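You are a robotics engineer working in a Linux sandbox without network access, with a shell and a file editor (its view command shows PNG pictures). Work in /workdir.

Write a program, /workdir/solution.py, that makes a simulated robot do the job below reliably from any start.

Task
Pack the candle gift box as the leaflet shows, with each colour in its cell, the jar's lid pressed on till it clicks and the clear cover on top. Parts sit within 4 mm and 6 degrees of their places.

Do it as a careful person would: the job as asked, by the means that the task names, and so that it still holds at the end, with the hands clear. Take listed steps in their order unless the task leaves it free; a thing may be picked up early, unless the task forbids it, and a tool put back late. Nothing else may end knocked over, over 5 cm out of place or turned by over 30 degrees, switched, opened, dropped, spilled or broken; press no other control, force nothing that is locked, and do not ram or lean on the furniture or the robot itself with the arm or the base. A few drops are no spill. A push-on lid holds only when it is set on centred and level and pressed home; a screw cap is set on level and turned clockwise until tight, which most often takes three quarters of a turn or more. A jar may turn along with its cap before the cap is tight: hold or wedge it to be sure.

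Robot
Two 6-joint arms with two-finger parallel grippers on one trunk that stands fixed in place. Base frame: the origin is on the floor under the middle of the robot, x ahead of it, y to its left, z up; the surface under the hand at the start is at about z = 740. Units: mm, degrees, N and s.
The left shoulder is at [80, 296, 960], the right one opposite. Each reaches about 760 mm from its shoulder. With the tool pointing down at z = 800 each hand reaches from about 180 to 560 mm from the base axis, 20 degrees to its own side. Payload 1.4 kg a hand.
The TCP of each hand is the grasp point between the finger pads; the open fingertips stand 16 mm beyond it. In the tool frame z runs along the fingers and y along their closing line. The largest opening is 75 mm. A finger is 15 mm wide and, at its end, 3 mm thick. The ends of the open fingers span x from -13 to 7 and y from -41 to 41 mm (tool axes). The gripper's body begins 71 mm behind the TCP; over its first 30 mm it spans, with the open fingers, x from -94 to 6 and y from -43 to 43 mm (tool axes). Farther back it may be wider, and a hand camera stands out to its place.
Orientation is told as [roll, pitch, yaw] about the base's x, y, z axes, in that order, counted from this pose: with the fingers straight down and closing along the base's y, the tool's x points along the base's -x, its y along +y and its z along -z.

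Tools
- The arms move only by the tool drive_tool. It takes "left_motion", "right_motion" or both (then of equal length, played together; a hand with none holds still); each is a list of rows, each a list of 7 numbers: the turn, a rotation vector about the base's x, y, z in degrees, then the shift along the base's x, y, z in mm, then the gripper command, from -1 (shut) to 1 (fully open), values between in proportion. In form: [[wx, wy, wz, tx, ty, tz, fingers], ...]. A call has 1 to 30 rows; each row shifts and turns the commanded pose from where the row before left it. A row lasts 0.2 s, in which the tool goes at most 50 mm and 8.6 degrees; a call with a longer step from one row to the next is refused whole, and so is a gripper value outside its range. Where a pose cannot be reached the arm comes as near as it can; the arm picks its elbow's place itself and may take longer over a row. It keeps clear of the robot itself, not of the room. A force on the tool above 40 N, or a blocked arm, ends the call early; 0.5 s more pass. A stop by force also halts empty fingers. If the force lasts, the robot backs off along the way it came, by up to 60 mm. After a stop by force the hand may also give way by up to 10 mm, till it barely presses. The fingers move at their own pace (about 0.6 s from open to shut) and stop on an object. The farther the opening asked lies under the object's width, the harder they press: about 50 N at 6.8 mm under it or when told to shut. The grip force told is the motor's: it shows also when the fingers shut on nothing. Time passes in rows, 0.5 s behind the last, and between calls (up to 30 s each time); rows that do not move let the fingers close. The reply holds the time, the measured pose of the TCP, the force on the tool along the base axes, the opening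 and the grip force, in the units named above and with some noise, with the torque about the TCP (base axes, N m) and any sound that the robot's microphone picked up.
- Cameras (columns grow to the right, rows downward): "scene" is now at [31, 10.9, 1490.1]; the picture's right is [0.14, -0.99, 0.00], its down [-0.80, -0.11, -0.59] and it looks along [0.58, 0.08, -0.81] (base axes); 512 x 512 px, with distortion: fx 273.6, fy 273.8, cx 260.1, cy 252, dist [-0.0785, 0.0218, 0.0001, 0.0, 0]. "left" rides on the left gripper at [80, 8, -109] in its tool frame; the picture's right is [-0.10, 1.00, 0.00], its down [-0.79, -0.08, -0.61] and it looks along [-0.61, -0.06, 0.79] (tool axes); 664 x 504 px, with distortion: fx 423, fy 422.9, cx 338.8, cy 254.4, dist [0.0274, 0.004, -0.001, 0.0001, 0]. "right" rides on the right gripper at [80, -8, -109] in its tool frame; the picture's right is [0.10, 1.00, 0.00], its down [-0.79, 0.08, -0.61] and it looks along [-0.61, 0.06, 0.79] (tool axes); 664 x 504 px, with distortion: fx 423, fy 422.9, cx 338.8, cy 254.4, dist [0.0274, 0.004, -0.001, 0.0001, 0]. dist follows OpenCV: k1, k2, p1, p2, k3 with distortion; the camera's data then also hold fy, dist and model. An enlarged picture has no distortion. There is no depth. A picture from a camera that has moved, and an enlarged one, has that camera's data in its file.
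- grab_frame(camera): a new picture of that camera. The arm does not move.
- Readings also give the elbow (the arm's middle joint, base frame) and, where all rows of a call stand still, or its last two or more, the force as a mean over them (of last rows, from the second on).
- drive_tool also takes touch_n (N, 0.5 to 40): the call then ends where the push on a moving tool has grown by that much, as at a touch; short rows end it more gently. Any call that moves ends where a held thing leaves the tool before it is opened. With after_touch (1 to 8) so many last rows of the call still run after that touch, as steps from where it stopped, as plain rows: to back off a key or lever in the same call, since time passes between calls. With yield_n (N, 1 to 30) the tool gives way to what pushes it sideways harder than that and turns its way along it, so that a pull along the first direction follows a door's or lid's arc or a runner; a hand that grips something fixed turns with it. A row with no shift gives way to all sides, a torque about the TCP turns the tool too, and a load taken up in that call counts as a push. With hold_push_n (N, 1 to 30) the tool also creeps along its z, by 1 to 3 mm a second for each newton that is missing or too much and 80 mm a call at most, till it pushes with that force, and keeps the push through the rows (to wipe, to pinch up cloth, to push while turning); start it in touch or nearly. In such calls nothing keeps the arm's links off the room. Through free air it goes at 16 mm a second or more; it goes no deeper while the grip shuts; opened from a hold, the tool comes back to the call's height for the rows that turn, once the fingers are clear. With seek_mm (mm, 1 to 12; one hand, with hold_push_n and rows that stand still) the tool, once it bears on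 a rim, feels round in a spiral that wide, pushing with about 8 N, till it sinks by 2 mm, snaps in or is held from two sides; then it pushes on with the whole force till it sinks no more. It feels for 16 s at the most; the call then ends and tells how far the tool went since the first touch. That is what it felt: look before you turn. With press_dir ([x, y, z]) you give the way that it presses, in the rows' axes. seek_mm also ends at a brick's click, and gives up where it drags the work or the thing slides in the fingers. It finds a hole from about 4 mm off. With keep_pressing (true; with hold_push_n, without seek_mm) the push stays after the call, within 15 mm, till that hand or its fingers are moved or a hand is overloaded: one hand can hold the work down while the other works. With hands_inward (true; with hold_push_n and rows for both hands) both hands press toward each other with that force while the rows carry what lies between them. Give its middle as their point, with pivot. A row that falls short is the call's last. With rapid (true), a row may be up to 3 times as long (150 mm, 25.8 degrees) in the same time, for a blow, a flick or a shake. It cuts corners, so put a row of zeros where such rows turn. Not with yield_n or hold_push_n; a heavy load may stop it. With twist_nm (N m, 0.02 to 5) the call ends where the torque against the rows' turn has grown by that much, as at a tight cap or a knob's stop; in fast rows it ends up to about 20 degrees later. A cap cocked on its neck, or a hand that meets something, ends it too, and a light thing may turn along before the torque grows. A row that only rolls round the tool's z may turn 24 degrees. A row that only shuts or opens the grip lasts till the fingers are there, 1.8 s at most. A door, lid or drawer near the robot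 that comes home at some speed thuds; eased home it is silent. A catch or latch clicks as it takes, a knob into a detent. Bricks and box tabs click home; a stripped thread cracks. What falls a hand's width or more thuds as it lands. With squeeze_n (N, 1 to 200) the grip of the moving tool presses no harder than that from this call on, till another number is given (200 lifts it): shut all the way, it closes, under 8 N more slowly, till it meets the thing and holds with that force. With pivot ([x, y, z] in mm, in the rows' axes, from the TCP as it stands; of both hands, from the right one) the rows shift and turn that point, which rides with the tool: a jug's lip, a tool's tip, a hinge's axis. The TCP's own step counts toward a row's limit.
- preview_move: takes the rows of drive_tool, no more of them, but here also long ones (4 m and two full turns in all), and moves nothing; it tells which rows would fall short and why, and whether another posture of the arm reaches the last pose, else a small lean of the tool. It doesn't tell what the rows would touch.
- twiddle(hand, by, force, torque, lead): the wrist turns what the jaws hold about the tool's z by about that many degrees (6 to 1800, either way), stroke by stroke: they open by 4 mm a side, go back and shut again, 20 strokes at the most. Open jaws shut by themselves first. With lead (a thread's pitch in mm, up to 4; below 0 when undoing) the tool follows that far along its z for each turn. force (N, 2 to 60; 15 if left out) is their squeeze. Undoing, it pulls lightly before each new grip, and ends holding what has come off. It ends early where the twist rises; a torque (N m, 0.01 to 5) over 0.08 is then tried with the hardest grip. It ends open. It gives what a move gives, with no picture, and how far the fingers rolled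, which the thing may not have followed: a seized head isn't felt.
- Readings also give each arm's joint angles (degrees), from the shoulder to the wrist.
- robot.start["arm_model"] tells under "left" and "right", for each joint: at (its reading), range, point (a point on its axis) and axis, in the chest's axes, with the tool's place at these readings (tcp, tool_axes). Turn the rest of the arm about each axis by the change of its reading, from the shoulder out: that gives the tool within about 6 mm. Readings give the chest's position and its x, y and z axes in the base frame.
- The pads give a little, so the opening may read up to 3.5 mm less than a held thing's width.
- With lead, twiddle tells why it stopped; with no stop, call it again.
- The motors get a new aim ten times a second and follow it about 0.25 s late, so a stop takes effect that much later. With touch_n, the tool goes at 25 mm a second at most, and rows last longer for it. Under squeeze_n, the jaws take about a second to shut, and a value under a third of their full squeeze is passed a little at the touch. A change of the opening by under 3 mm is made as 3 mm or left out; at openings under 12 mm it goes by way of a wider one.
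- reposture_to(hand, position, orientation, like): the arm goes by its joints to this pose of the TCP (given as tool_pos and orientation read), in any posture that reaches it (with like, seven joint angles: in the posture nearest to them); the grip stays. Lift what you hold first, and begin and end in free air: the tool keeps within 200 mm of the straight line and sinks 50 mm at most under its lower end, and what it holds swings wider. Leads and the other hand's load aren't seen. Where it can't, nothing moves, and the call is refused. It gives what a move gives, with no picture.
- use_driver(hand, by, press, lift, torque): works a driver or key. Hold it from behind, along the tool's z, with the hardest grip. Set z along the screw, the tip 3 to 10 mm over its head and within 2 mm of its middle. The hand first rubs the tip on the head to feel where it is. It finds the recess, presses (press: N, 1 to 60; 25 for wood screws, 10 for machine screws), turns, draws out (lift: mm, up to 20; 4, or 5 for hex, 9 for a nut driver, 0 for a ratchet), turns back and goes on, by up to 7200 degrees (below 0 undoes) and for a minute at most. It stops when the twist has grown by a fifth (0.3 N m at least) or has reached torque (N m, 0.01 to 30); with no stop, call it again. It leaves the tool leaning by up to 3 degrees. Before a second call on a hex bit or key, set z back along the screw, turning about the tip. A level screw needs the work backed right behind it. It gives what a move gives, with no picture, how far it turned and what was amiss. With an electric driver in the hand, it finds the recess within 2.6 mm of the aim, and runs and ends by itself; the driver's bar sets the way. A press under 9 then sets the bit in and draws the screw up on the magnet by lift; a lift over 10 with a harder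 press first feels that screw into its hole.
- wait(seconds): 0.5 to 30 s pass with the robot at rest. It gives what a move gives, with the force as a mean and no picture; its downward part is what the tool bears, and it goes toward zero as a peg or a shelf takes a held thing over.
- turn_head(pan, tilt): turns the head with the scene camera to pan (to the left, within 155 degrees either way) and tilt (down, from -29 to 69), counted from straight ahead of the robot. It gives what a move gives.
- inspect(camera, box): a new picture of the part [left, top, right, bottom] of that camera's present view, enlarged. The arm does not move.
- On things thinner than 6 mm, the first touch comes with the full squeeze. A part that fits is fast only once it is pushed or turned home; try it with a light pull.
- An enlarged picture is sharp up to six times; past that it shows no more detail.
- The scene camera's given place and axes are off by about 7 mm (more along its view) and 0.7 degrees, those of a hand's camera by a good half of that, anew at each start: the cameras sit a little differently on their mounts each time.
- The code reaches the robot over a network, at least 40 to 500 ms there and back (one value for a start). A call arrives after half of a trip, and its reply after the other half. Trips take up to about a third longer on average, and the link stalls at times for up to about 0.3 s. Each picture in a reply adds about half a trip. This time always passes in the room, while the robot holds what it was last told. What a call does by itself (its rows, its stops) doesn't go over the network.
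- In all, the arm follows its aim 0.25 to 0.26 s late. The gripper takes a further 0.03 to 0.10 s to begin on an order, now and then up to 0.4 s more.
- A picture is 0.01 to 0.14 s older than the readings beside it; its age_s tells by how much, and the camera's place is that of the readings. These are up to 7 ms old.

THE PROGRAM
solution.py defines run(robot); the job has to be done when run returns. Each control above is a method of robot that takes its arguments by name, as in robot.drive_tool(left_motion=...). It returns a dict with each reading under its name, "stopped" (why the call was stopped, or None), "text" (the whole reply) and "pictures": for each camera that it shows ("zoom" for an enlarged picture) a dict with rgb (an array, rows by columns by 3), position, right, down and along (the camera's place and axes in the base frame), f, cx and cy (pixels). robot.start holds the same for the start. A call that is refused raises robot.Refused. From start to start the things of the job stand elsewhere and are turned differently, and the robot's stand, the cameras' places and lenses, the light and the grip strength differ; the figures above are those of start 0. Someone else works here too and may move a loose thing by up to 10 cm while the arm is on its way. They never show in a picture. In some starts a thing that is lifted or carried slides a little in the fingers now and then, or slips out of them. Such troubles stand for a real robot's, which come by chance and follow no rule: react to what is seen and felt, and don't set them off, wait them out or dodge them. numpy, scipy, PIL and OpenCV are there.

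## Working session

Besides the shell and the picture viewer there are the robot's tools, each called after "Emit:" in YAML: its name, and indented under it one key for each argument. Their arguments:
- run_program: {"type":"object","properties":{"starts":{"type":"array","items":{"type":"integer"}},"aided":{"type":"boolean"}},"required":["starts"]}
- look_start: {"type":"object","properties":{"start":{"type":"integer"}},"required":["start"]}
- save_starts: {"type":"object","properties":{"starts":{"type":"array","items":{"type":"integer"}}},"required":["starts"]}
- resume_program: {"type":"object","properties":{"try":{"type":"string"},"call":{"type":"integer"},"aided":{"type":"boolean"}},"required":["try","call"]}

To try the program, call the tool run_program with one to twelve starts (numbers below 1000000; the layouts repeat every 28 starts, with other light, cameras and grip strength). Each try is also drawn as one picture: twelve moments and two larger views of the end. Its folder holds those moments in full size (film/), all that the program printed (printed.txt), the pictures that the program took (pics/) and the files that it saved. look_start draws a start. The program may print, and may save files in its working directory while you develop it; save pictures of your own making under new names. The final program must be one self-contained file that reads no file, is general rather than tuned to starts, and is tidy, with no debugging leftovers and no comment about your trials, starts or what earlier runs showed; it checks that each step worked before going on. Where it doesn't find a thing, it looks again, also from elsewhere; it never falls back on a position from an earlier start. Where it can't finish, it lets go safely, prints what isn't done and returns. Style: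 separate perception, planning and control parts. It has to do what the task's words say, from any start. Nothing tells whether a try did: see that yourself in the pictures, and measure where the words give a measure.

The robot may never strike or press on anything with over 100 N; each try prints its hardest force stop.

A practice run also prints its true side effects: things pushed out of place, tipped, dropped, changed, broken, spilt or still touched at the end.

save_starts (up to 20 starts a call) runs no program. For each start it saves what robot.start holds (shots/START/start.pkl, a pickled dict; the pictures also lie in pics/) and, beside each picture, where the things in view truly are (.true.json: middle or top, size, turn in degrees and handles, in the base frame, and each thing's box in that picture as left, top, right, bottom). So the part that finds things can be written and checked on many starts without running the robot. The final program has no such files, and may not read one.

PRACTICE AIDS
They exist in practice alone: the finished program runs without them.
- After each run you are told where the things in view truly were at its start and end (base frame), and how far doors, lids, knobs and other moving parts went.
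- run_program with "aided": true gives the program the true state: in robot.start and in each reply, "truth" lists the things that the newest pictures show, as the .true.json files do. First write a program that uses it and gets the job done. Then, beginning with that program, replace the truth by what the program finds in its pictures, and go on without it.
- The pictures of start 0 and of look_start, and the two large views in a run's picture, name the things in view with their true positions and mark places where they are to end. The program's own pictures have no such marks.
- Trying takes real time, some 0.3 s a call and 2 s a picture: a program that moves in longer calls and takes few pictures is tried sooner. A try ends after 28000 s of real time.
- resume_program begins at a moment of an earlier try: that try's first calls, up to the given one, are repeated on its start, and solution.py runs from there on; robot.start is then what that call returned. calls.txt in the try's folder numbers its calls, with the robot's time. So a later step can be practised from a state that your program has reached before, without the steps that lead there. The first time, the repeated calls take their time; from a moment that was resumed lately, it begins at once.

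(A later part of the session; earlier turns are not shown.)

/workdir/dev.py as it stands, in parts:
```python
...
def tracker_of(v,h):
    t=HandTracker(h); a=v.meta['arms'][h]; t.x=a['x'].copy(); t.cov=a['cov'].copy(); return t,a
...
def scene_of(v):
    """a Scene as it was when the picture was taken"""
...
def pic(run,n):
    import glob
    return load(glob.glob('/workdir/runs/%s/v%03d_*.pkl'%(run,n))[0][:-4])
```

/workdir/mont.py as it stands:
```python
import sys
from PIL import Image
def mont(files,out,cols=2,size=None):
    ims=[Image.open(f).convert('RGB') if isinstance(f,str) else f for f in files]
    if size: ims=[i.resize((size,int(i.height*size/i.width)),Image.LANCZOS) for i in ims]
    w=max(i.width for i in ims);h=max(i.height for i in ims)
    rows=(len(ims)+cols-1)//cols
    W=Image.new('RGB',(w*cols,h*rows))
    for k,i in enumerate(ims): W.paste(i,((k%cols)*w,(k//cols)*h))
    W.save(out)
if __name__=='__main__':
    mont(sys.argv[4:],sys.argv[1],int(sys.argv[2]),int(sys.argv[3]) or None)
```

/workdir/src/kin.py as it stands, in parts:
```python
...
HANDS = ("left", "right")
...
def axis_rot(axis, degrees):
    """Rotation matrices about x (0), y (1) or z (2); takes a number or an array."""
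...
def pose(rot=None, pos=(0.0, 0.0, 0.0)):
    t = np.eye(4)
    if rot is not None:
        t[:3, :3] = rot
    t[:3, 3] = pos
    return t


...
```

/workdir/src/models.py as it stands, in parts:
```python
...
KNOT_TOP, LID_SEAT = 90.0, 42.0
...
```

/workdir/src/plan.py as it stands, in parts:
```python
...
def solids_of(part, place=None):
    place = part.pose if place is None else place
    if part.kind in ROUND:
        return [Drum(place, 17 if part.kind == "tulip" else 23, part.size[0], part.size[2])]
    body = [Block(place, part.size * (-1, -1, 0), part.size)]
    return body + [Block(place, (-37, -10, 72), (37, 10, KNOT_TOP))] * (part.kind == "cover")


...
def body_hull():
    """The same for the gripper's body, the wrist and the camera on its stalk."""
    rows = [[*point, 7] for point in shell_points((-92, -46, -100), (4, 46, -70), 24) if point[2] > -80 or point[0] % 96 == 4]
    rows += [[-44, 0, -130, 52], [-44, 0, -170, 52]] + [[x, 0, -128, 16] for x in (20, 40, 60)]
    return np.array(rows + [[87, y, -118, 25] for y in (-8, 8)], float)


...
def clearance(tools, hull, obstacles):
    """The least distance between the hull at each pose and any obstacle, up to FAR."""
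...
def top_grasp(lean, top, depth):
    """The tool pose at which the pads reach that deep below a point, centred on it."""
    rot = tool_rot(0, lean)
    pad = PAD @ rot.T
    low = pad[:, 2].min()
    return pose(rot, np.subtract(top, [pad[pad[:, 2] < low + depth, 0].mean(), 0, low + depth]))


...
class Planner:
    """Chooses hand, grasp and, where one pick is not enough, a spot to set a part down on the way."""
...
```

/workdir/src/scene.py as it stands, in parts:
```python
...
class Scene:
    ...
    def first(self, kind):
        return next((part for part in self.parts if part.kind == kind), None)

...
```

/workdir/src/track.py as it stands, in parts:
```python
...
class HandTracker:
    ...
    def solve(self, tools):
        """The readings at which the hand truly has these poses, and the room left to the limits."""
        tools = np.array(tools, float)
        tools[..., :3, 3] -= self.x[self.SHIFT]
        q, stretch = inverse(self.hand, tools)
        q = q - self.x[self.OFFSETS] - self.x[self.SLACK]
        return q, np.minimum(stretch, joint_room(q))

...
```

View /tmp/m.png

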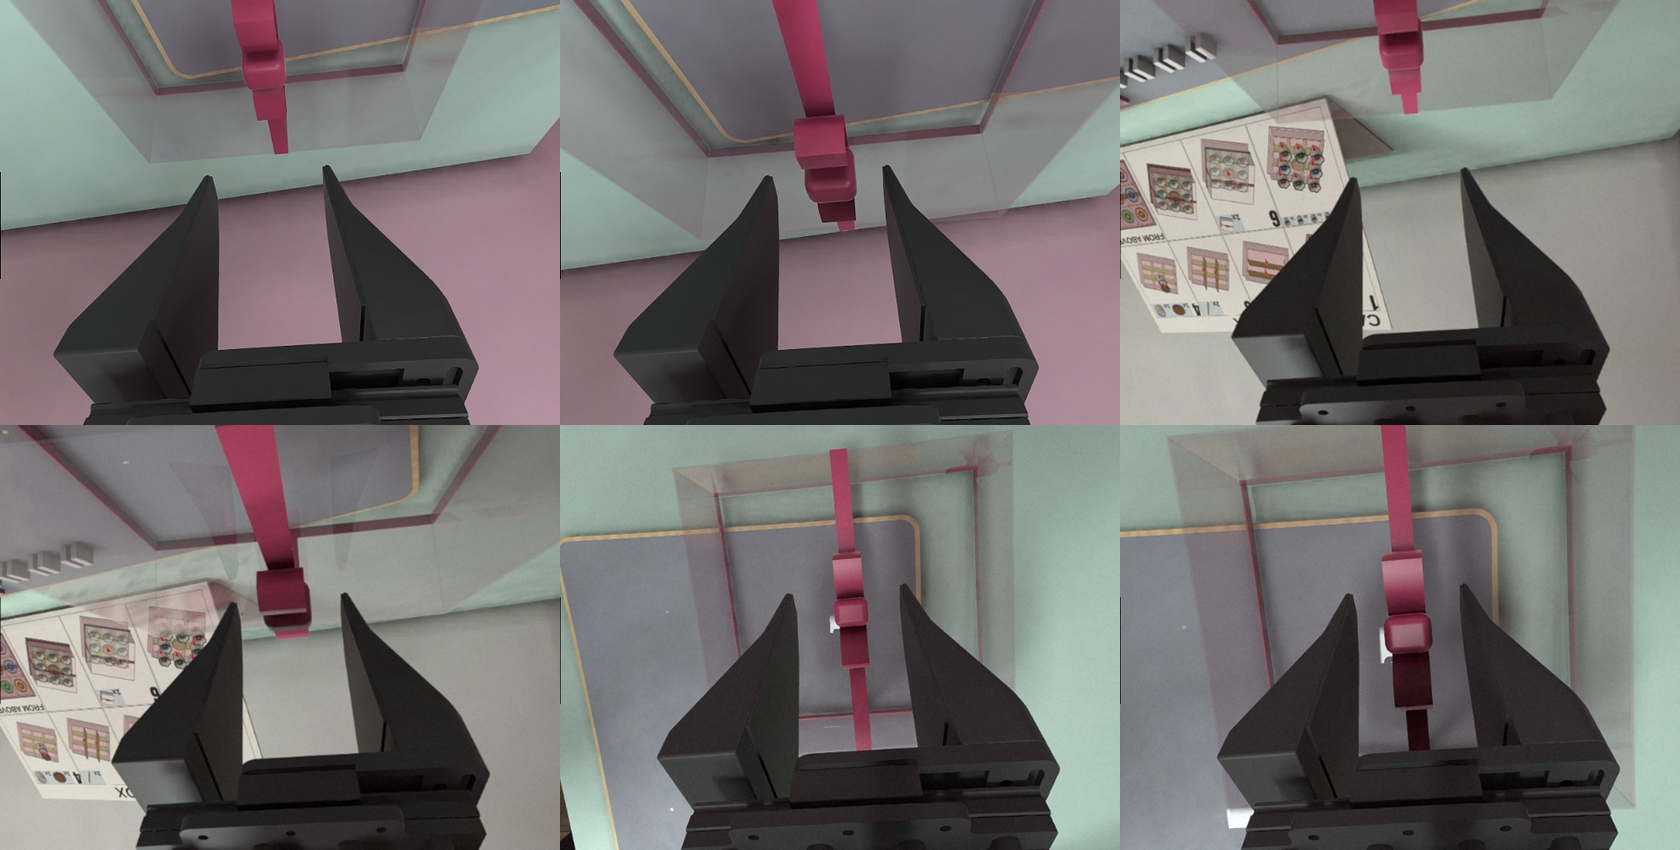

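```bash
cd /workdir; cat src/work.py
```

```text
from ctl import *

# ---------------------------------------------------------------- control: picking and placing

# The height at which a part is lined up over its place, and how closely (degrees and mm, about and along x, y, z).
LINE_UP = {"short": (46, (0.8, 0.8, 0.35, 0.6, 0.6, 2)), "long": (52, (0.8, 0.8, 0.35, 0.6, 0.6, 2)),
           "jar": (6, (1.5, 1.5, 9, 0.7, 0.7, 2.5)), "closed jar": (6, (1.5, 1.5, 9, 0.7, 0.7, 2.5)),
           "lid": (14, (1.0, 1.0, 9, 0.5, 0.5, 2)),
           "tulip": (6, (1.8, 1.8, 3, 0.7, 0.7, 2.5)), "cover": (42, (1.2, 1.2, 0.5, 0.7, 0.7, 3))}
# The same for a divider just over the guides or slots that take it.
MOUTH = {"short": (29, (1.2, 1.2, 0.4, 0.7, 1.8, 3)), "long": (20, (1.2, 1.2, 0.4, 1.8, 0.5, 3))}
# The tilt and the height at which one end of a divider dips into the box.
DIP = {"short": (4, 35), "long": (8, 42)}
ROUGHLY = (2.5, 2.5, 2.5, 1.8, 1.8, 4)
LIGHT_PUSH, LOOSE_SQUEEZE, LID_FORCES = 3.0, 4, (9, 13, 17, 22, 27)


class Worker(Arm):
    """An arm that fetches parts and sets them down, checking each stage."""

    def __init__(self, robot, hand, scene):
        super().__init__(robot, hand)
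        self.scene, self.calibrated = scene, False

    def travel(self, q, obstacles=None):
        skin = apply(self.load.held, skin_of(self.load.part)) if self.load else ()
        path, lack = route(self.tracker, self.q, q, hand_hull(self.opening, skin), obstacles or obstacles_in(self.scene))
        log("   travel", self.hand, "lack %.1f" % lack, len(path))
        if lack > 24 and obstacles is None:
            raise Trouble("the %s hand has no free way" % self.hand)
        self.follow(path)

    def travel_to(self, tool):
        q, room = self.tracker.solve(tool)
        if room < -6:
            raise Trouble("the %s hand cannot reach its aim" % self.hand)
        self.travel(np.clip(q, JOINT_LOW + 1, JOINT_HIGH - 1))

    def park(self):
        if np.abs(self.q - PARK).max() > 6:
            unknown = [Block(np.eye(4), (0, -900, 700), (1200, 900, 850))]
            self.travel(PARK, obstacles_in(self.scene) if self.scene.leaflet is not None else unknown)

    def rise(self, height):
        """Straight up, as far as the arm reaches."""
        tool = self.tool
        self.follow([raised(self.tracker, self.q, z) for z in np.linspace(0, height, 7)[1:]], 14.0, False)
        log("   rise", gap(self.tool, tool))

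    def calibrate(self):
        """Learns where the hand and its camera truly are, from several looks at the box."""
        side, mounted, learnt = SIDE[self.hand], False, 0
        self.grip(FULL_OPENING, 200)
        for yaw, lean, offset in ((-40, 20, (-110, 80, 150)), (-75, 30, (-60, 110, 130)), (0, 25, (-110, 50, 130)),
                                  (-30, 30, (-140, 110, 160)), (-50, 10, (-80, 80, 170)), (-15, 15, (-120, 30, 160))):
            tool = pose(tool_rot(yaw * side, lean), self.scene.box[:3, 3] + np.multiply(offset, (1, side, 1)))
            while self.tracker.solve(tool)[1] < 8 and norm((arm_root(self.hand) - tool[:3, 3])[:2]) > 350:
                tool = shifted(tool, 15 * unit((arm_root(self.hand) - tool[:3, 3]) * (1, 1, 0)))
            self.travel_to(tool)
            view = take_picture(self.robot, self.hand)
            mounted = mounted or self.tracker.learn_mount(view, self.opening)
            self.tracker.block_hand(view, self.opening)
            learnt += self.tracker.learn_pose(view, self.q, landmarks(self.scene))
            log("   mounted", mounted, self.tracker.x[:15])
            if mounted and learnt >= 3:
                self.calibrated = True
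                return self.park()
        raise Trouble("the %s hand cannot make out where it is" % self.hand)

    def overlook(self):
        """Pictures of this hand's side of the table from above."""
        views = []
        self.grip(FULL_OPENING, 200)
        for x, y, yaw in ((310, 110, -25), (340, 290, 0), (310, 440, 25)):
            self.travel_to(pose(tool_rot(yaw * SIDE[self.hand], 2), (x, y * SIDE[self.hand], BOARD_Z + 195)))
            views.append(self.look())
        self.park()
        return views

    def sight(self, part, doubt=1.0):
        view = self.look()
        if self.scene.in_box(part.middle, 170 if part.kind in CARDS else 10):
            self.tracker.learn_pose(view, self.q, landmarks(self.scene))
        return sight_part(self.scene, part, view, doubt)

    def approach(self, leg):
        """Hovers over the part and measures it; tells whether it lies much as the plan took it."""
        part, grip = leg.part, GRIPS[leg.part.kind]
        others = obstacles_in(self.scene, part)
        self.grip(max(np.linspace(grip.approach, grip.release, 5),
                      key=lambda wide: min(clearance(leg.pick, finger_hull(wide), others)[0], (wide - grip.width) / 2)), 200)
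        self.travel_to(shifted(leg.pick, UP * grip.hover))
        before = part.pose
        if not self.sight(part):
            raise Trouble("the %s is not where it was" % part.name)
        return norm((part.pose - before)[:3, 3]) < 9 and norm((part.pose - before)[:3, 2]) < (0.15 if tilt_of(before) > 4 else 0.06)

    def pick(self, part, grasp, goal):
        grip = GRIPS[part.kind]
        closely = (0.8, 0.8, 0.6, 1, 0.8, 1.5) if part.kind in CARDS else (2, 2, 2.5, 1.2, 1.2, 1.3)
        above = shifted(part.pose @ grasp, UP * (grip.depth + 8 if tilt_of(part.pose) < 10 else grip.hover - 6))
        self.go(above)
        self.settle(above, ROUGHLY)
        self.go(part.pose @ grasp, 8.0)
        self.sight(part, 0.5)
        self.settle(part.pose @ grasp, closely)
        self.grip(0, grip.squeeze, 7)
        log("   gripped", self.opening, gap(part.pose @ grasp, self.tool))
        self.load = Load(part, inv(self.tool) @ part.pose)
        self.aim_at(goal)
        self.lag.take_on(grip.mass)
        self.scene.lift(part)
        if not self.holds():
            self.let_go(part.pose)
            raise Trouble("the %s was not caught" % part.name)
        self.rise(grip.hover + 4)
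        self.check_hold()

    def holds(self):
        width = GRIPS[self.load.part.kind].width
        return abs(self.opening - width) < min(7.0, 0.6 * width)

    def check_hold(self):
        if self.load and not self.holds():
            raise Trouble("the %s slipped out" % self.unload().name)

    def unload(self):
        part, self.load, self.scene.lifted = self.load.part, None, None
        self.lag.take_on(-GRIPS[part.kind].mass)
        return part

    def let_go(self, place):
        grip = GRIPS[self.load.part.kind]
        self.grip(grip.release, 200, 3)
        self.scene.set_down(self.unload(), place)
        self.rise(grip.depth + (22 if tilt_of(place) < 10 else 36))

    def look_from_head(self):
        """A picture of the box past the arm and its load, in which the box is measured again."""
        view = self.scene.look(apply(self.scene.box, UP * 30), 56 if self.load.part.kind == "cover" else 48)
        self.tracker.block_arm(view, self.q, self.opening)
        if not self.scene.follow_box(self.load.blocking(view, self.tool), False):
            raise Trouble("the box is not where it was")
        return view

    def measure_load(self, in_box):
        """Measures how the part sits in the fingers and, over the box, where the box and the hand are."""
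        self.check_hold()
        load, close, far = self.load, self.look(), None
        around = load.blocking(close, self.tool)
        if in_box and load.part.kind not in ROUND:
            far = self.look_from_head()
        if in_box and not self.tracker.learn_pose(around, self.q, landmarks(self.scene, load.part)) and far is None:
            self.look_from_head()
            self.tracker.learn_pose(around, self.q, landmarks(self.scene, load.part))
        if not load.measure(self.scene, self.tracker, self.q, close, far) and in_box:
            raise Trouble("the %s cannot be made out in the hand" % load.part.name)
        if in_box and load.part.kind == "lid":
            jar = self.scene.first("jar")
            if jar is None or not sight_part(self.scene, jar, around, 0.5):
                raise Trouble("the jar is not where it was")
            self.aim_at(shifted(self.goal, (jar.middle - self.goal[:3, 3]) * (1, 1, 0)))

    def aim_at(self, place):
        """Notes where the load is to go; a place in the box moves with the box."""
        boxed = self.scene.in_box(place[:3, 3])
        self.load.goal = boxed, inv(self.scene.box) @ place if boxed else place

    @property
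    def goal(self):
        boxed, place = self.load.goal
        return self.scene.box @ place if boxed else place

    def tool_for(self, height, offset=np.eye(4)):
        return shifted(self.goal @ offset, UP * height) @ inv(self.load.seat)

    def line_up(self, height, tolerance, offset=np.eye(4), free=True):
        """Brings the part to that height over its place; tells how far it had been off, in mm."""
        target, at = self.tool_for(height, offset), self.load.seat[:3, 3]
        off = self.miss(target, at)
        self.settle(target, tolerance, at, 13 if free else 3, free)
        return norm(off[3:5]) + norm(off[:3])

    def push(self, target, way, enough, most):
        """Takes the tool to the target, aiming up to `most` beyond it along `way` if it lags; tells how far it stays short."""
        beyond = 0.0
        for _ in range(3):
            self.go(shifted(target, way * beyond), 5.0, False)
            short = self.miss(target, self.load.seat[:3, 3])[3:] @ way
            log("   push", way, "%.1f" % beyond, self.miss(target, self.load.seat[:3, 3]), self.force)
            further = min(beyond + short, most)
            if not enough < short < 15 or further < beyond + 1:
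                break
            beyond = further
        return short

    def lower(self, height, offset=np.eye(4)):
        """Takes the part down to that height over its place, with a light push at most; tells whether it got there."""
        log("   lower", height)
        return self.push(self.tool_for(height, offset), -UP, 3, LIGHT_PUSH * self.lag.give(self.q)) < 5.5

    def height(self):
        return self.load.part.height_over(self.goal, self.tool @ self.load.seat)

    def bring_over(self, offset=np.eye(4)):
        height, tolerance = LINE_UP[self.load.part.kind]
        for _ in range(2):
            self.go(self.tool_for(height, offset), 8.0)
            if self.miss(self.tool_for(height, offset), self.load.seat[:3, 3])[5] > -15:
                break
        else:
            raise Trouble("something is in the way of the %s" % self.load.part.name)
        self.line_up(height, ROUGHLY, offset)
        for _ in range(3):
            self.measure_load(True)
            if self.line_up(height, tolerance, offset) < 4.5:
                break

    def place(self):
        """Carries the load to its goal and sets it down there."""
        kind, boxed = self.load.part.kind, self.load.goal[0]
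        self.travel_to(self.tool_for(GRIPS[kind].hover))
        self.measure_load(boxed)
        if kind in CARDS and (self.load.doubtful or self.load.attempts):
            self.show_broadside()
            self.travel_to(self.tool_for(GRIPS[kind].hover))
        if not Planner(self.scene, {self.hand: self.tracker}, self.load.part).allows(self.load.held, self.goal):
            raise Trouble("the %s has shifted in the fingers" % self.load.part.name)
        if not (self.stand_on_board if not boxed else self.slot_in if kind in CARDS else self.set_in)():
            raise Trouble("the %s does not go into its place" % self.load.part.name)
        self.check_hold()
        self.let_go(self.goal)

    def show_broadside(self):
        """Turns a divider's face to the head camera, which shows best how it has slid in the fingers."""
        stages = [self.scene.box @ pose(axis_rot(2, yaw), (x, 0, 70)) for yaw in (90, 70, 110) for x in (-30, -60)]
        stage = Planner(self.scene, {self.hand: self.tracker}, self.load.part).put_down(self.hand, self.load.held, stages)
        if stage is not None:
            self.travel_to(stage @ inv(self.load.seat))
            self.measure_load(True)

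    def level_card(self):
        """Turns a divider back in the fingers by pressing its edge down where it was taken from."""
        load, hover = self.load, GRIPS[self.load.part.kind].hover
        tool = load.origin @ inv(load.grasped)
        droop = load.origin[2, 3] - apply(tool @ load.held, load.part.corners())[:, 2].min()
        over = shifted(tool, UP * max(hover, droop + 25))
        self.travel_to(over)
        self.settle(over, (1, 1, 0.5, 2, 0.8, 3))
        load.held = load.seat = load.grasped
        self.go(shifted(tool, UP * max(0, droop - 8)), 5.0, False)
        self.grip(0, LOOSE_SQUEEZE, 7)
        log("   loose", self.opening, self.reply[self.hand + "_gripper_force"])
        self.push(tool, -UP, 2, LIGHT_PUSH * self.lag.give(self.q))
        self.grip(0, GRIPS[load.part.kind].squeeze, 7)
        log("   tight", self.opening, self.reply[self.hand + "_gripper_force"])
        self.rise(hover + 4)

    def stand_on_board(self):
        """Stands a round part or the cover on the board, or a divider in its rack; tells whether it got there."""
        height, tolerance = (19, (1, 1, 0.5, 2, 0.7, 3)) if self.load.part.kind in CARDS else (9, (1.5, 1.5, 4, 3, 3, 3))
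        self.go(self.tool_for(height), 8.0)
        if self.load.part.kind in CARDS:
            self.measure_load(True)
        self.line_up(height, tolerance)
        if self.load.part.kind in CARDS:
            return self.lower(-1) or self.height() < 8
        self.push(self.tool_for(-2), -UP, 3, 6)
        return self.height() < 16

    def set_in(self):
        """Lowers a candle into its cell, the lid onto the jar or the cover onto the box; tells whether it got there."""
        kind = self.load.part.kind
        self.line_up(GRIPS[kind].hover, ROUGHLY)
        self.bring_over()
        if kind == "lid":
            return self.press_on()
        return all(self.lower(height) for height in (26, 12, -1)) if kind == "cover" else self.touch_down()

    def touch_down(self):
        """Lowers a candle to the box's floor and slides it to the middle of its cell."""
        landed = self.lower(0)
        if landed:
            self.line_up(0.5, (2, 2, 9, 1.0, 1.0, 3), free=False)
        return landed

    def press_on(self):
        """Presses the lid till it clicks, and centres the jar by its lid if the press has shifted it."""
        self.lower(7.5)
        self.line_up(7.5, (1.3, 1.3, 9, 0.6, 0.6, 3), free=False)
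        self.sounds = ""
        if self.push(self.tool_for(1), -UP, 3, 6) < 4:
            self.press(LID_FORCES)
        if not self.clicked:
            return False
        centre = pose(self.goal[:3, :3], apply(self.scene.box, UP * BOX_FLOOR))
        self.load = Load(self.scene.close_jar(), self.load.held @ pose(None, -UP * LID_SEAT))
        self.lag.take_on(GRIPS["jar"].mass)
        self.aim_at(centre)
        self.measure_load(True)
        log("   closed", self.miss(self.tool_for(0), self.load.seat[:3, 3]))
        if norm(self.miss(self.tool_for(0), self.load.seat[:3, 3])[3:5]) > 3:
            self.bring_over()
        return self.touch_down()

    def slot_in(self):
        """Dips one end of a divider into the box, slides it up to its wall, and lets the other end follow."""
        def stage(end, tilt, shift):
            return pose(axis_rot(1, end * tilt), (end * shift, 0, 0))

        tilt, dip = DIP[self.load.part.kind]
        end = max((1, -1), key=lambda end: min(self.tracker.solve(self.tool_for(z, stage(end, tilt, -3)))[1] for z in (dip, dip + 11)))
        self.bring_over(stage(end, tilt, -3))
        self.lower(dip, stage(end, tilt, -3))
        self.line_up(dip, (1.5, 1.5, 0.8, 1.6, 1.6, 3), stage(end, tilt, -3), False)
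        self.push(self.tool_for(dip - 1, stage(end, tilt, 2)), end * self.goal[:3, 0], 1.5, 4)
        mouth, tolerance = MOUTH[self.load.part.kind]
        if not self.lower(mouth - 1, stage(end, 0, 1.5)) and self.height() > mouth + 6:
            return False
        for _ in range(3):
            self.measure_load(True)
            log("   ends", end, self.height())
            if self.height() > CARD_HEIGHT + 0.5:
                return False
            self.line_up(min(mouth, self.height()), tolerance, free=False)
            if self.lower(mouth - 12):
                self.lower(-1.5)
                return self.height() < 5.5
        return False

    def drag_box(self, leg):
        """Takes the box by a wall and slides it along the board."""
        grip, shift = GRIPS[leg.part.kind], (leg.drop - leg.part.pose)[:3, 3]
        self.grip(grip.approach, 200)
        self.travel_to(shifted(leg.pick, UP * grip.hover))
        if not self.tracker.learn_pose(self.look(), self.q, landmarks(self.scene)):
            raise Trouble("the box is not where it was")
        for height in (grip.depth + 8, 0):
            self.go(shifted(leg.pick, UP * height), 8.0)
            self.settle(shifted(leg.pick, UP * height), ROUGHLY)
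        self.grip(0, grip.squeeze, 7)
        self.go(shifted(self.tool, shift - UP), 6.0, False)
        self.grip(grip.approach, 200, 3)
        self.scene.move_box(shifted(self.scene.box, shift))
        self.rise(grip.hover)

    def back_off(self):
        """Lifts the hand clear after a trouble."""
        if not self.load and self.opening < 10:
            self.grip(GRIPS["long"].release, 200)
        if self.tool[2, 3] < BOARD_Z + 100:
            self.rise(BOARD_Z + 115 - self.tool[2, 3])
        self.check_hold()

    def give_up_load(self):
        """Brings the load down to the table, at a free spot or where it came from, and opens the fingers."""
        hull, obstacles = hand_hull(self.opening, apply(self.load.held, skin_of(self.load.part))), obstacles_in(self.scene)
        for spot in Planner(self.scene, {self.hand: self.tracker}, self.load.part).spots() + [self.load.origin]:
            for lean in (15, 45):
                way = np.array([pose(tool_rot(0, lean), spot[:3, 3] + UP * height) for height in np.arange(180, 0, -3.0)])
                free = way[np.logical_and.accumulate(clearance(way, hull, obstacles) > 0)]
                if len(free) > 5 and self.tracker.solve(free[[-6, -1]])[1].min() > 0:
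                    self.travel_to(free[-6])
                    self.go(free[-1], 6.0, False)
                    return self.let_go(self.tool @ self.load.held)
```

```bash
cd /workdir; cat > /tmp/c2.py <<'EOF'
import sys; sys.path.insert(0,'/workdir')
import builtins; builtins.log=lambda *a:None
from dev import *
from job import *
v=pic('027_start20',313); sc=scene_of(v); tk={h:tracker_of(v,h)[0] for h in HANDS}
c=sc.first('cover'); c.pose=pose(axis_rot(2,114),(645,542,746))
leans=(-70,-62,-55,-40,-20,0,20,37,43,49,55,62,70)
print('lean',leans)
for skew in (0,20,30,40,50,60,75,90):
    best=None
    for s in (skew,-skew,180+skew,180-skew):
        tools=np.array([c.pose@pose(axis_rot(2,s))@top_grasp(l,(0,0,KNOT_TOP),13) for l in leans])
        r=tk['left'].solve(tools)[1]; best=r if best is None else np.maximum(best,r)
    print(skew,best.round(0))
pl=Planner(sc,tk,c)
print([ (l,round(float(clearance(c.pose@top_grasp(l,(0,0,KNOT_TOP),13),body_hull(),solids_of(c))[0]),1)) for l in leans])
EOF
python3 /tmp/c2.py; ls runs/027_start20/*closer.png | head -3; python3 - <<'EOF'
from PIL import Image
import glob
ims=[Image.open(f) for f in sorted(glob.glob('/workdir/runs/027_start20/*l_closer.png'))[-2:]+sorted(glob.glob('/workdir/runs/027_start25/*sz_cover_place.png'))[:1]+sorted(glob.glob('/workdir/runs/027_start20/*sz_survey.png'))[-1:]]
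import sys; sys.path.insert(0,'/workdir')
from mont import mont
mont([i.resize((int(i.width*600/i.height),600)) for i in ims],'/tmp/m.png',2)
EOF
```

```text
lean (-70, -62, -55, -40, -20, 0, 20, 37, 43, 49, 55, 62, 70)
0 [-144. -133. -127. -114. -105. -101. -102. -107. -110. -114. -120. -128. -141.]
20 [-28. -35. -39. -47. -63. -87. -86. -63. -56. -50. -44. -37. -28.]
30 [ -8.   0.  -3. -13. -42. -80. -79. -43. -31. -20.  -8.   5.  20.]
40 [-25. -16. -10.  -4. -23. -74. -72. -25.  -9.   6.  21.  38.  34.]
50 [-36. -28. -23. -17. -14. -69. -67. -10.   9.  28.  43.  48.  44.]
60 [-44. -38. -34. -28. -25. -64. -62.   2.  24.  43.  52.  58.  55.]
75 [-52. -49. -47. -44. -42. -60. -58.  13.  37.  51.  60.  67.  54.]
90 [-59. -59. -59. -59. -58. -59. -57.  17.  41.  53.  62.  67.  51.]
[(-70, -22.6), (-62, -9.4), (-55, 0.8), (-40, 14.1), (-20, 40.0), (0, 40.0), (20, 40.0), (37, 40.0), (43, 40.0), (49, 40.0), (55, 36.0), (62, 31.9), (70, 25.6)]
runs/027_start20/v161_l_closer.png
runs/027_start20/v162_l_closer.png
runs/027_start20/v163_l_closer.png
```

View /tmp/m.png

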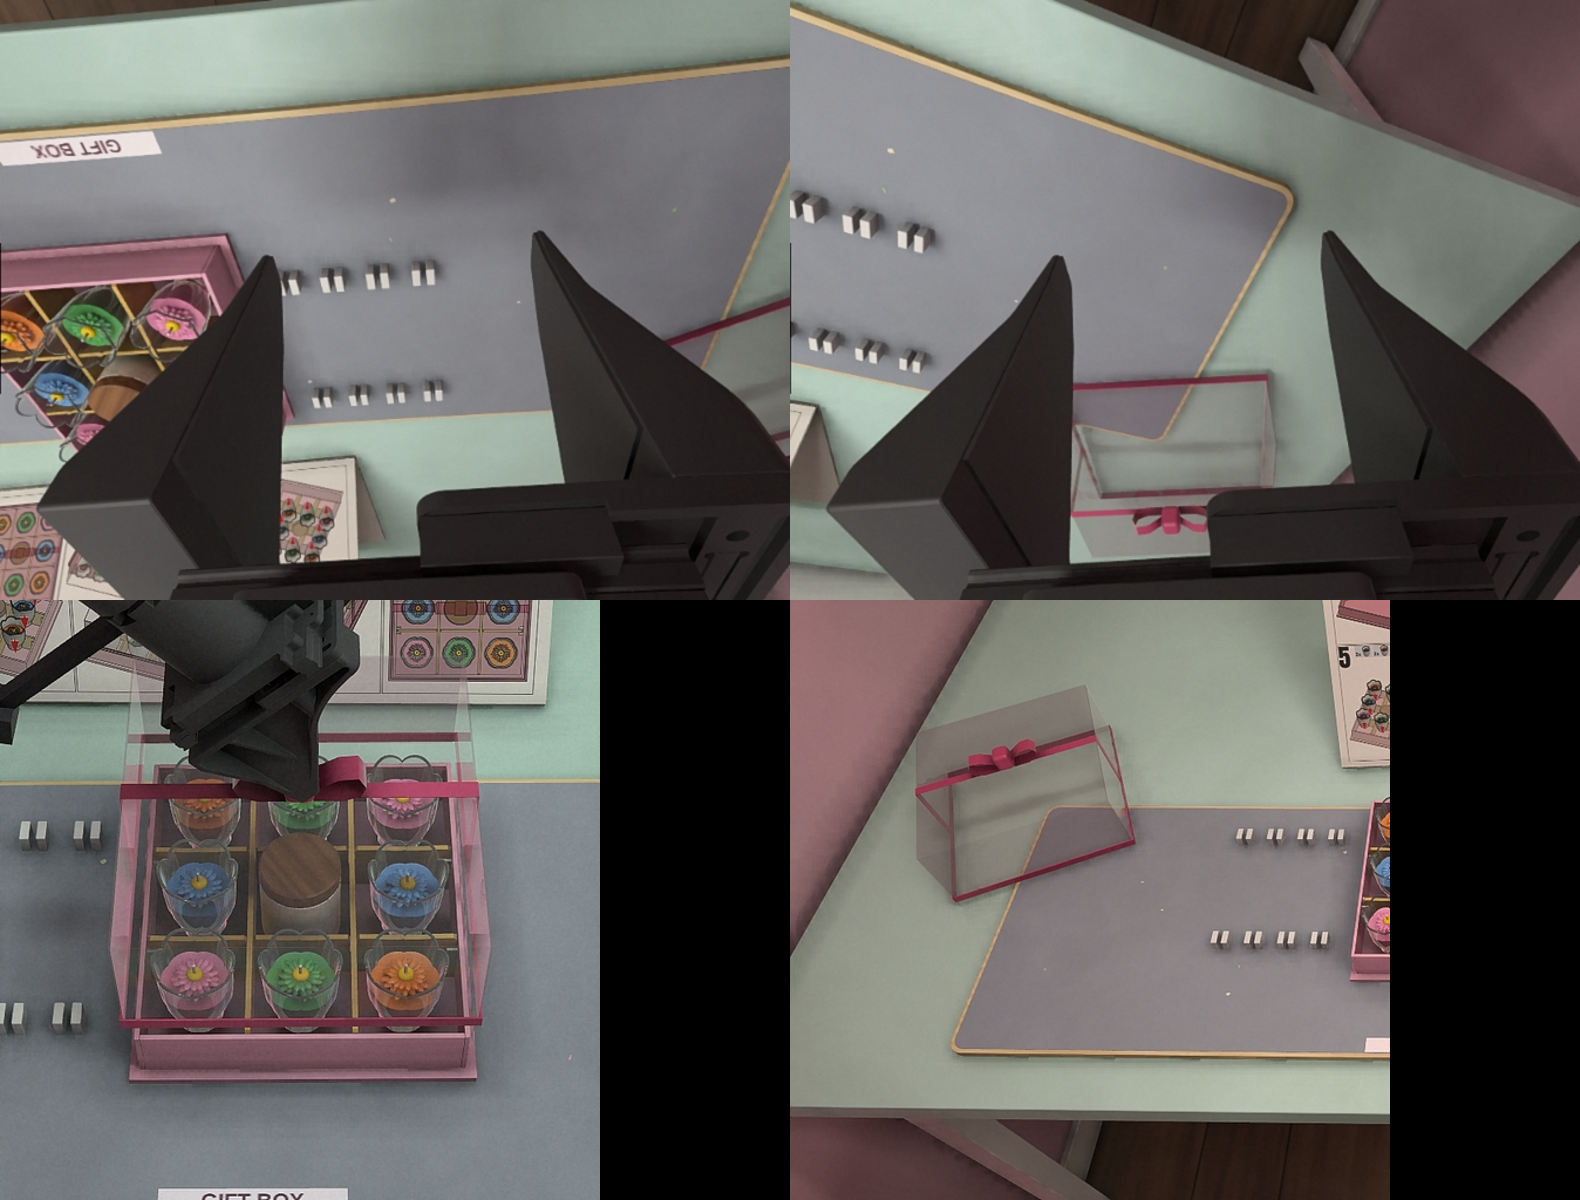

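```bash
cd /workdir; cat src/ctl.py; cat src/close.py; cat mkresume.py; cat build.py
```

```text
from plan import *
from close import *

# ---------------------------------------------------------------- control: the arm's soft joints

# The robot takes a row's turn and shift in steps of this size.
ROW_GRAIN = np.array([0.01] * 3 + [0.1] * 3)
STIFFNESS = np.array([80.0, 80.0, 80.0, 20.0, 10.0, 10.0])


class Trouble(Exception):
    """A step did not go as planned; the scene has to be looked at anew."""


class Lag:
    """Kalman filter for how far the joints stay behind their aims.

    State: the mass at the hand that the motors do not allow for, a bias of each joint, and its friction band.
    """

    BAND = np.array([0.4, 1.2, 0.78, 0.62, 0.6, 0.56])
    UNLOADED, LOADED = np.array([[1, 0.41, 1, 0.85, 1, 1], [0, 0.2, 0, 0.13, 0, 0]])
    SCATTER = np.array([0.12, 0.25, 0.35, 0.25, 0.13, 0.13])
    # A short kick of the aim moves a joint by a share of what lies beyond so many friction bands.
    KICK_FROM, KICK_SHARE = np.array([[1.6, 1.7, 2.0, 1.2, 1.25, 1.1], [0.33, 0.6, 0.5, 0.42, 0.3, 0.32]])

    def __init__(self, hand):
        self.hand = hand
        self.x = np.r_[0.08, np.zeros(6), self.BAND]
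        self.cov = np.diag(np.r_[0.08, np.full(6, 0.08), 0.15 * self.BAND] ** 2)

    def per_newton(self, q):
        """The degrees by which each joint has to be aimed higher for a newton that weighs on the hand."""
        tools = forward(self.hand, np.asarray(q)[..., None, :] + 0.05 * np.vstack([np.zeros(6), np.eye(6)]))
        height = tools[..., 2, 3]
        return np.degrees(np.degrees(height[..., 1:] - height[..., :1]) / 50 / STIFFNESS)

    def give(self, q):
        """The millimetres by which the hand yields to a newton from below."""
        return float(np.radians(self.per_newton(q)) ** 2 @ STIFFNESS * 1000)

    def terms(self, q, sense):
        weight = 9.81 * self.per_newton(q)
        band = sense * (self.UNLOADED + self.LOADED * np.abs(weight))
        return np.concatenate([weight[..., None], np.ones_like(weight)[..., None] * np.eye(6), band[..., None] * np.eye(6)], -1)

    def aims(self, q, sense=0.0):
        """The aims at which the joints rest at q, or arrive there moving in that sense."""
        return q + self.terms(q, sense) @ self.x

    def kick(self, q, step, boost):
        return self.aims(q, np.sign(step) * (self.KICK_FROM + boost)) + step / self.KICK_SHARE

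    def learn(self, q, aim, sense):
        self.cov += np.diag(np.r_[0.004, np.full(6, 0.01), 0.01 * self.BAND] ** 2)
        for j, row in zip(np.flatnonzero(sense), self.terms(q, sense)[sense != 0]):
            variance = row @ self.cov @ row + self.SCATTER[j] ** 2
            gain = self.cov @ row / variance
            self.x += gain * np.clip(aim[j] - q[j] - row @ self.x, *np.array([-2, 2]) * math.sqrt(variance))
            self.cov -= np.outer(gain, row @ self.cov)

    def slipped(self, by):
        """Joints that were to stay put have moved by these angles, so their bias is other than thought."""
        self.x[1:7] -= 0.6 * by
        self.cov[1:7, 1:7] += np.diag(0.4 * by) ** 2

    def take_on(self, mass):
        self.x[0] += mass
        self.cov[0, 0] += (0.3 * mass) ** 2


class Arm:
    """Drives one arm along paths of joint readings, making up for its joints' lag."""

    FINE = [0, 3, 4, 5]

    def __init__(self, robot, hand):
        self.robot, self.hand = robot, hand
        self.tracker, self.lag = HandTracker(hand), Lag(hand)
        self.q = None
        self.fingers = 1.0
        self.load = None
        self.sounds = ""
        self.read(robot.start)
        self.aim, self.command = self.q.copy(), forward(hand, self.q)

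    def read(self, reply):
        h = self.hand
        told = told_pose(reply[h + "_tool_pos"], reply[h + "_orientation"])
        q = np.delete(np.array(reply[h + "_joint angles"], float), 2)
        weight = np.array([20.0] * 3 + [10.0] * 3)
        slopes = pose_slopes(lambda at: forward(h, at), q) * weight[:, None]
        q += np.linalg.solve(slopes.T @ slopes + 100 * np.eye(6), slopes.T @ (gap(told, forward(h, q)) * weight))
        if self.q is not None:
            self.tracker.moved(np.abs(q - self.q).sum())
        self.q, self.reply = q, reply
        self.opening = float(reply[h + "_grip_width"])
        self.force = np.array(reply[h + "_contact_force"], float)  # DEV
        self.sounds += "".join(line for line in reply["text"].lower().splitlines() if line.startswith("heard"))

    @property
    def tool(self):
        return self.tracker.tool(self.q)

    def play(self, aims, **options):
        """Sends joint aims as rows of the tool's motion."""
        aims = np.clip(np.atleast_2d(aims), JOINT_LOW + 0.3, JOINT_HIGH - 0.3)
        rows = []
        for target in forward(self.hand, aims):
            step = gap(target, self.command)
            for left in range(max(1, math.ceil(max(norm(step[:3]) / 8.4, norm(step[3:]) / 49))), 0, -1):
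                row = np.round(gap(target, self.command) / left / ROW_GRAIN) * ROW_GRAIN
                self.command = nudged(self.command, row)
                rows.append(row.tolist() + [self.fingers])
        for first in range(0, len(rows), 30):
            self.read(self.robot.drive_tool(**{self.hand + "_motion": rows[first:first + 30]}, **options))
            stopped = self.reply["stopped"]
            if stopped or "out of reach" in self.reply["text"]:
                log("STOP", stopped, [l for l in self.reply["text"].splitlines() if "reach" in l], aims[-1])
                self.reset_aim()
                if stopped or first + 30 < len(rows):
                    raise Trouble("the %s hand was stopped: %s" % (self.hand, stopped or "out of reach"))
                return
        self.aim = aims[-1]

    def reset_aim(self):
        """Sets the robot's aim to where the arm is, so that it is known again."""
        self.aim = np.clip(self.lag.aims(self.q), JOINT_LOW + 1, JOINT_HIGH - 1)
        tool = forward(self.hand, self.aim)
        angles = Rotation.from_matrix(tool[:3, :3] @ TOOL_DOWN).as_euler("xyz", degrees=True).round(1)
        self.command = told_pose(tool[:3, 3].round(1), angles)
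        try:
            self.read(self.robot.reposture_to(hand=self.hand, position=self.command[:3, 3].tolist(), orientation=angles.tolist(),
                                              like=np.insert(self.aim, 2, 0).tolist()))
        except self.robot.Refused as refusal:
            log("REFUSED reposture", refusal)
            self.lag.cov[1:7, 1:7] += np.diag(Lag.BAND ** 2)

    def follow(self, path, pace=30.0, free=True):
        """Goes through the path at pace mm a row and leaves the joints at rest; free: nothing is touched."""
        path = np.vstack([self.q, path])
        poses = forward(self.hand, path)
        steps = np.array([gap(b, a) for a, b in zip(poses, poses[1:])])
        length = np.r_[0, np.cumsum(np.max([np.linalg.norm(steps[:, 3:], axis=1), 4.5 * np.linalg.norm(steps[:, :3], axis=1),
                                            3.5 * np.abs(np.diff(path, axis=0)).max(1)], 0))]
        count = math.ceil(length[-1] / pace + 1e-6)
        speeds = np.r_[0.4, 0.8, np.ones(count - 2), 0.6, 0.25] if count > 2 else np.ones(count)
        marks = np.cumsum(speeds) / speeds.sum() * length[-1]
        points = np.stack([np.interp(marks, length, path[:, j]) for j in range(6)], 1)
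        change = np.diff(np.vstack([self.q, points]), axis=0)
        sense = np.sign(change) * (np.abs(change) > 0.01) * (np.abs(change).sum(0) > 0.08)
        aims = self.lag.aims(points, sense)
        self.play(np.vstack([aims, aims[-1], aims[-1], self.lag.aims(points[-1])]))
        if free and norm(self.aim - self.lag.aims(points[-1])) < 1e-6:
            self.lag.learn(self.q, aims[-1], sense[-1] * (change[-4:].sum(0) * sense[-1] > 0.8))

    def line(self, target, spacing=8.0):
        """The readings along a straight way to a true pose."""
        now = self.tool
        step = gap(target, now)
        count = max(1, math.ceil(max(norm(step[3:]), 4 * norm(step[:3])) / spacing))
        path, room = self.tracker.solve([nudged(now, step * (i + 1) / count) for i in range(count)])
        if room[-1] < -4:
            raise Trouble("the %s hand cannot reach its aim" % self.hand)
        return np.clip(path, JOINT_LOW + 1, JOINT_HIGH - 1)

    def go(self, target, pace=12.0, free=True):
        self.follow(self.line(target), pace, free)

    def miss(self, target, at):
        return gap(target @ pose(None, at), self.tool @ pose(None, at))

    def settle(self, target, tolerance, at=(0.0, 0.0, 0.0), tries=13, free=True):
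        """Brings the tool's point `at` within the tolerance (turn, shift; base axes) of its target.

        The shoulder and elbow slip in jumps, so the finer joints do the work wherever they can,
        and the tolerance widens as the tries go on.
        """
        tolerance, boost = np.asarray(tolerance, float), np.zeros(6)
        for tried in range(tries + 1):
            miss = self.miss(target, at) / tolerance
            if np.abs(miss).max() <= 1 + 0.15 * max(0, tried - 4) or tried == tries:
                break
            slopes = pose_slopes(lambda q: self.tracker.tool(q) @ pose(None, at), self.q) / tolerance[:, None]
            for joints in (self.FINE, self.FINE + [1], list(range(6))):
                step = np.zeros(6)
                part = slopes[:, joints]
                step[joints] = np.linalg.solve(part.T @ part + 0.02 * np.eye(len(joints)), part.T @ miss)
                if np.abs(miss - slopes @ step).max() < 0.7:
                    break
            step[np.abs(slopes * step).max(0) < 0.3] = 0
            before = self.q
            if np.abs(step).max() > 0.9:
                self.follow(before + step / max(1.0, np.abs(step).max() / 6), 8.0, free)
            else:
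                self.play([self.lag.kick(before, step, boost), self.lag.aims(before + step)])
                boost += 0.8 * np.clip(np.abs(step) - np.sign(step) * (self.q - before), -0.3, 0.3) / Lag.BAND
            self.lag.slipped((self.q - before) * (free & (step == 0) & (np.abs(self.q - before) > 0.5)))
            log("        step", step, self.q - before, miss)
        log("      settle", tried, miss * tolerance)

    def grip(self, opening, squeeze=None, rows=2):
        """Sets the fingers' opening (0 shuts them) with the arm at rest."""
        self.fingers = float(np.clip(2 * opening / FULL_OPENING - 1, -1, 1))
        options = {} if squeeze is None else {"squeeze_n": squeeze}
        self.play([self.aim] * rows, **options)

    @property
    def clicked(self):
        return "snap" in self.sounds or "click" in self.sounds

    def press(self, forces):
        """Pushes straight down with each force in turn, by aiming beyond the soft joints; ends at a click."""
        rest, per_newton = self.lag.aims(self.q), self.lag.per_newton(self.q)
        with contextlib.suppress(Trouble):
            for force in itertools.takewhile(lambda _: not self.clicked, forces):
                aim = rest - force * per_newton
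                self.play([(self.aim + aim) / 2, aim, aim, aim])
                log("   press", force, self.tool[:3, 3], self.force, self.sounds)
            rest = self.lag.aims(self.q)
            self.play([(self.aim + rest) / 2, rest, rest])

    def look(self):
        """A picture of the hand's camera with the fingers blocked out."""
        view = take_picture(self.robot, self.hand)
        view.camera = self.tracker.camera(self.q)
        self.tracker.block_hand(view, self.opening)
        return view
from scene import *

# ---------------------------------------------------------------- perception: parts at and in the hand

# The ways in which a part may have slid between the fingers: a turn about their closing line, and shifts along the pads.
SMALL_SLIDES = np.vstack([np.zeros(3), np.diag([8.0, 5.0, 5.0]), np.diag([-8.0, -5.0, -5.0])])
LARGE_SLIDES = [(turn, x, z) for turn in (-32, -20, -10, 0, 10, 20, 32) for x in (-7, 0, 7) for z in (-6, 1, 8)]


def landmarks(scene, skip=None):
    """The things by which a hand finds its true pose: the box and the dividers."""
    cards = [p for p in scene.parts if p is not skip and p.kind in CARDS and scene.in_box(p.middle, 170)]
    return [(scene.box_model(), scene.box)] + [(scene.visible(p)(p.pose), p.pose) for p in cards]


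def sight_part(scene, part, view, doubt=1.0):
    """Measures a part in a picture of the hand's camera; tells whether it is there."""
    if part.kind in CARDS:
        spread = np.array([0.5, 0.5, 0.8, 3, 3, 2])
    elif part.kind == "cover":
        spread = np.array([1.2, 1.2, 2, 5, 5, 3])
    elif tilt_of(part.pose) < 2.5:
        spread = np.array([0.6, 0.6, 8, 5, 5, 2])
    else:
        spread = np.array([8, 8, 8, 5, 5, 3.5])
    start, middle = part.pose, apply(part.pose, UP * part.size[2] * 0.7)
    sight = Sight(view, scene.visible(part)(start), lambda x: inv(view.camera) @ part.nudged(start, x), 1.6,
                  1.0 if part.kind in ROUND else 0.6)
    starts = [np.zeros(6)]
    for turn in best_shifts(sight, starts[0], int(40 * doubt), 3):
        pixel = view.project(exp_rot(turn) @ apply(inv(view.camera), middle))
        starts.append(np.r_[0, 0, 0, view.on_level(pixel, middle[2]) - middle])
    if part.kind == "lid" and spread[0] > 1 and doubt >= 1:
        out = scene.board_depth(middle)[1]
        starts += [x + np.r_[np.cross(UP, out) * tilt, 0, 0, 0] for x in starts[:2] for tilt in (-10, 10)]
    fits = [fit_edges([sight], x, spread * doubt, (10, 6, 4, 2.5, 2)) for x in starts]
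    fit = max(fits, key=lambda f: f.share - 0.004 * f.surprise)
    log("   sight", view.name, part.name, "score %.0f share %.2f surprise %.1f" % (fit.score, fit.share, fit.surprise), fit.x)
    if fit.share < 0.24 or fit.surprise > 60:
        return False
    if fit.score > 6:
        part.pose = part.nudged(start, fit.x)
    return True


class Load:
    """A part between the fingers, and its pose in the tool frame."""

    def __init__(self, part, held):
        self.part, self.origin, self.goal, self.attempts, self.doubtful = part, part.pose, None, 0, False
        if part.kind in CARDS:
            normal = held[:3, 1] * np.sign(held[1, 1])
            turn = np.cross(normal, (0, 1, 0))
        else:
            turn = np.cross(held[:3, 2], unit(held[:3, 2] * (1, 0, 1)))
        held = pose(exp_rot(np.degrees(turn))) @ held
        self.grasped = self.held = self.seat = shifted(held, (0, -held[1, 3], 0))

    def blocking(self, view, tool):
        """A copy of the picture with the part blocked out."""
        view = copy.copy(view)
        if self.part.kind != "cover":
            block_out(view, [apply(inv(view.camera) @ tool @ self.held, self.part.corners())], 6)
        return view

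    def measure(self, scene, tracker, q, close, far=None):
        """Finds how the part sits, from the hand's picture and the head's; tells whether they agree with it being held.

        `seat` also takes up the hand's own error. A part that is hidden keeps its pose.
        """
        part, tool, to_camera = self.part, tracker.tool(q), inv(tracker.mount())

        def held(x):
            return pose(exp_rot(x[:3]), x[3:6]) @ self.held

        def merit(fit):
            return fit.share - 0.003 * fit.surprise

        leeway, last = (1.2, (3, 3)) if part.kind in ROUND else (0.6, (2, 2))
        model = scene.visible(part)(tool @ self.held)
        sights = [Sight(close, held_lid_edges if part.kind == "lid" else model, lambda x: to_camera @ held(x), 2.5, leeway)]
        if far is not None:
            sights.append(Sight(far, model, lambda x: inv(far.camera) @ nudged(tool, x[6:]) @ held(x)))
        steady = {"short": (0.3, 1, 0.3, 1.2, 0.3, 1), "long": (0.3, 1, 0.3, 1.2, 0.3, 1), "cover": (1, 1.5, 2, 2, 0.7, 2)}
        spread = np.r_[steady.get(part.kind, (2, 3, 2, 2, 0.6, 2)), 0.15, 0.15, 0.15, 0.5, 0.5, 0.5]
        fit = fit_edges(sights, np.zeros(12), spread, (8, 5, 3, *last))
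        if fit.tried < 15:
            return True
        for slides, wider in ((SMALL_SLIDES, (6, 5, 5)), (LARGE_SLIDES, (20, 10, 10))):
            spread[[1, 3, 5]] = wider
            slid = max((fit_edges(sights, np.r_[0, turn, 0, x, 0, z, np.zeros(6)], spread, (14, 8, 5, 3, *last)) for turn, x, z in slides),
                       key=merit)
            fit = slid if merit(slid) > 1.2 * merit(fit) and slid.score > fit.score + 3 else fit
            if fit.share > 0.36:
                break
        log("   load", close.name, far and far.name, "score %.0f share %.2f surprise %.1f" % (fit.score, fit.share, fit.surprise), fit.x[:6])
        if fit.share < 0.28:
            return False
        self.doubtful |= abs(fit.x[1]) > 2 or norm(fit.x[3:6]) > 2.5
        self.held, self.seat = held(fit.x), inv(tool) @ nudged(tool, fit.x[6:]) @ held(fit.x)
        return True
"""python3 mkresume.py RUN PIC [origin_pic]: builds a dev solution.py that restores the program's state saved with that picture"""
import sys,pickle,base64,glob,subprocess
def meta(n): return pickle.load(open(glob.glob('/workdir/runs/%s/v%03d_*.pkl'%(sys.argv[1],int(n)))[0],'rb'))
m=meta(sys.argv[2]); st=dict(arms=m['arms'],scene=m['scene'],before=meta(sys.argv[3])['scene']['parts'] if len(sys.argv)>3 else None)
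open('src/resume.py','w').write('''
import base64
STATE=pickle.loads(base64.b64decode(%r))
def _prepare(self):
    sc,st=self.scene,STATE['scene']
    for k in ('box','board','leaflet','error','balance','scheme','stock'): setattr(sc,k,st[k])
    sc.parts=[Part(k,p.copy(),c) for k,c,p in st['parts']]
    sc.look()
    for h,arm in self.arms.items():
        a=STATE['arms'][h]; arm.tracker.x,arm.tracker.cov,arm.calibrated=a['x'],a['cov'],True
        if a['load']:
            kind,colour,held=a['load']; arm.fingers=-1.0
            origin=[p for k,c,p in STATE['before'] if (k,c)==(kind,colour) and all(norm((p-o.pose)[:3,3])>5 for o in sc.parts)][0]
            arm.load=Load(Part(kind,origin,colour),held); sc.lifted=arm.load.part; arm.lag.take_on(GRIPS[kind].mass)
            now=arm.tool@held
            arm.aim_at(min([pl.pose@t for step in leaflet_steps(sc) for pl in step if (pl.kind,pl.colour)==(kind,colour) for t in turns_of(arm.load.part)],key=lambda p:norm(gap(p,now))))
        arm.reset_aim()
    for arm in self.arms.values():
        if arm.load: self.attempt(arm.place); self.attempt(arm.back_off)
    self.look_round()
Job.prepare=_prepare
LIMIT=%s
_left=Job.places_left
def _limited(self):
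    left=_left(self)
    if not hasattr(self,'n0'): self.n0=len(left)
    return left if len(left)>self.n0-LIMIT else []
Job.places_left=_limited
'''%(base64.b64encode(pickle.dumps(st)),sys.argv[4] if len(sys.argv)>4 else 1))
subprocess.run(['python3','build.py','resume'])
"""python3 build.py [final] -> solution.py"""
import sys,re
final='final' in sys.argv
mods='kin vis models track scene close plan ctl work'.split()+([] if final else ['devlog'])+['job']
mods+=[a for a in sys.argv[1:] if a!='final']
out=[]
for m in mods:
    t=open(f'src/{m}.py').read()
    t=re.sub(r'^from \w+ import \*\n','',t,flags=re.M)
    if final: t=re.sub(r'^(\s*?log\(.*|.*# DEV)\n','',t,flags=re.M)
    out.append(t.strip('\n')+'\n')
src='\n\n'.join(out); compile(src,'solution.py','exec')
open('solution.py','w').write(src)
```

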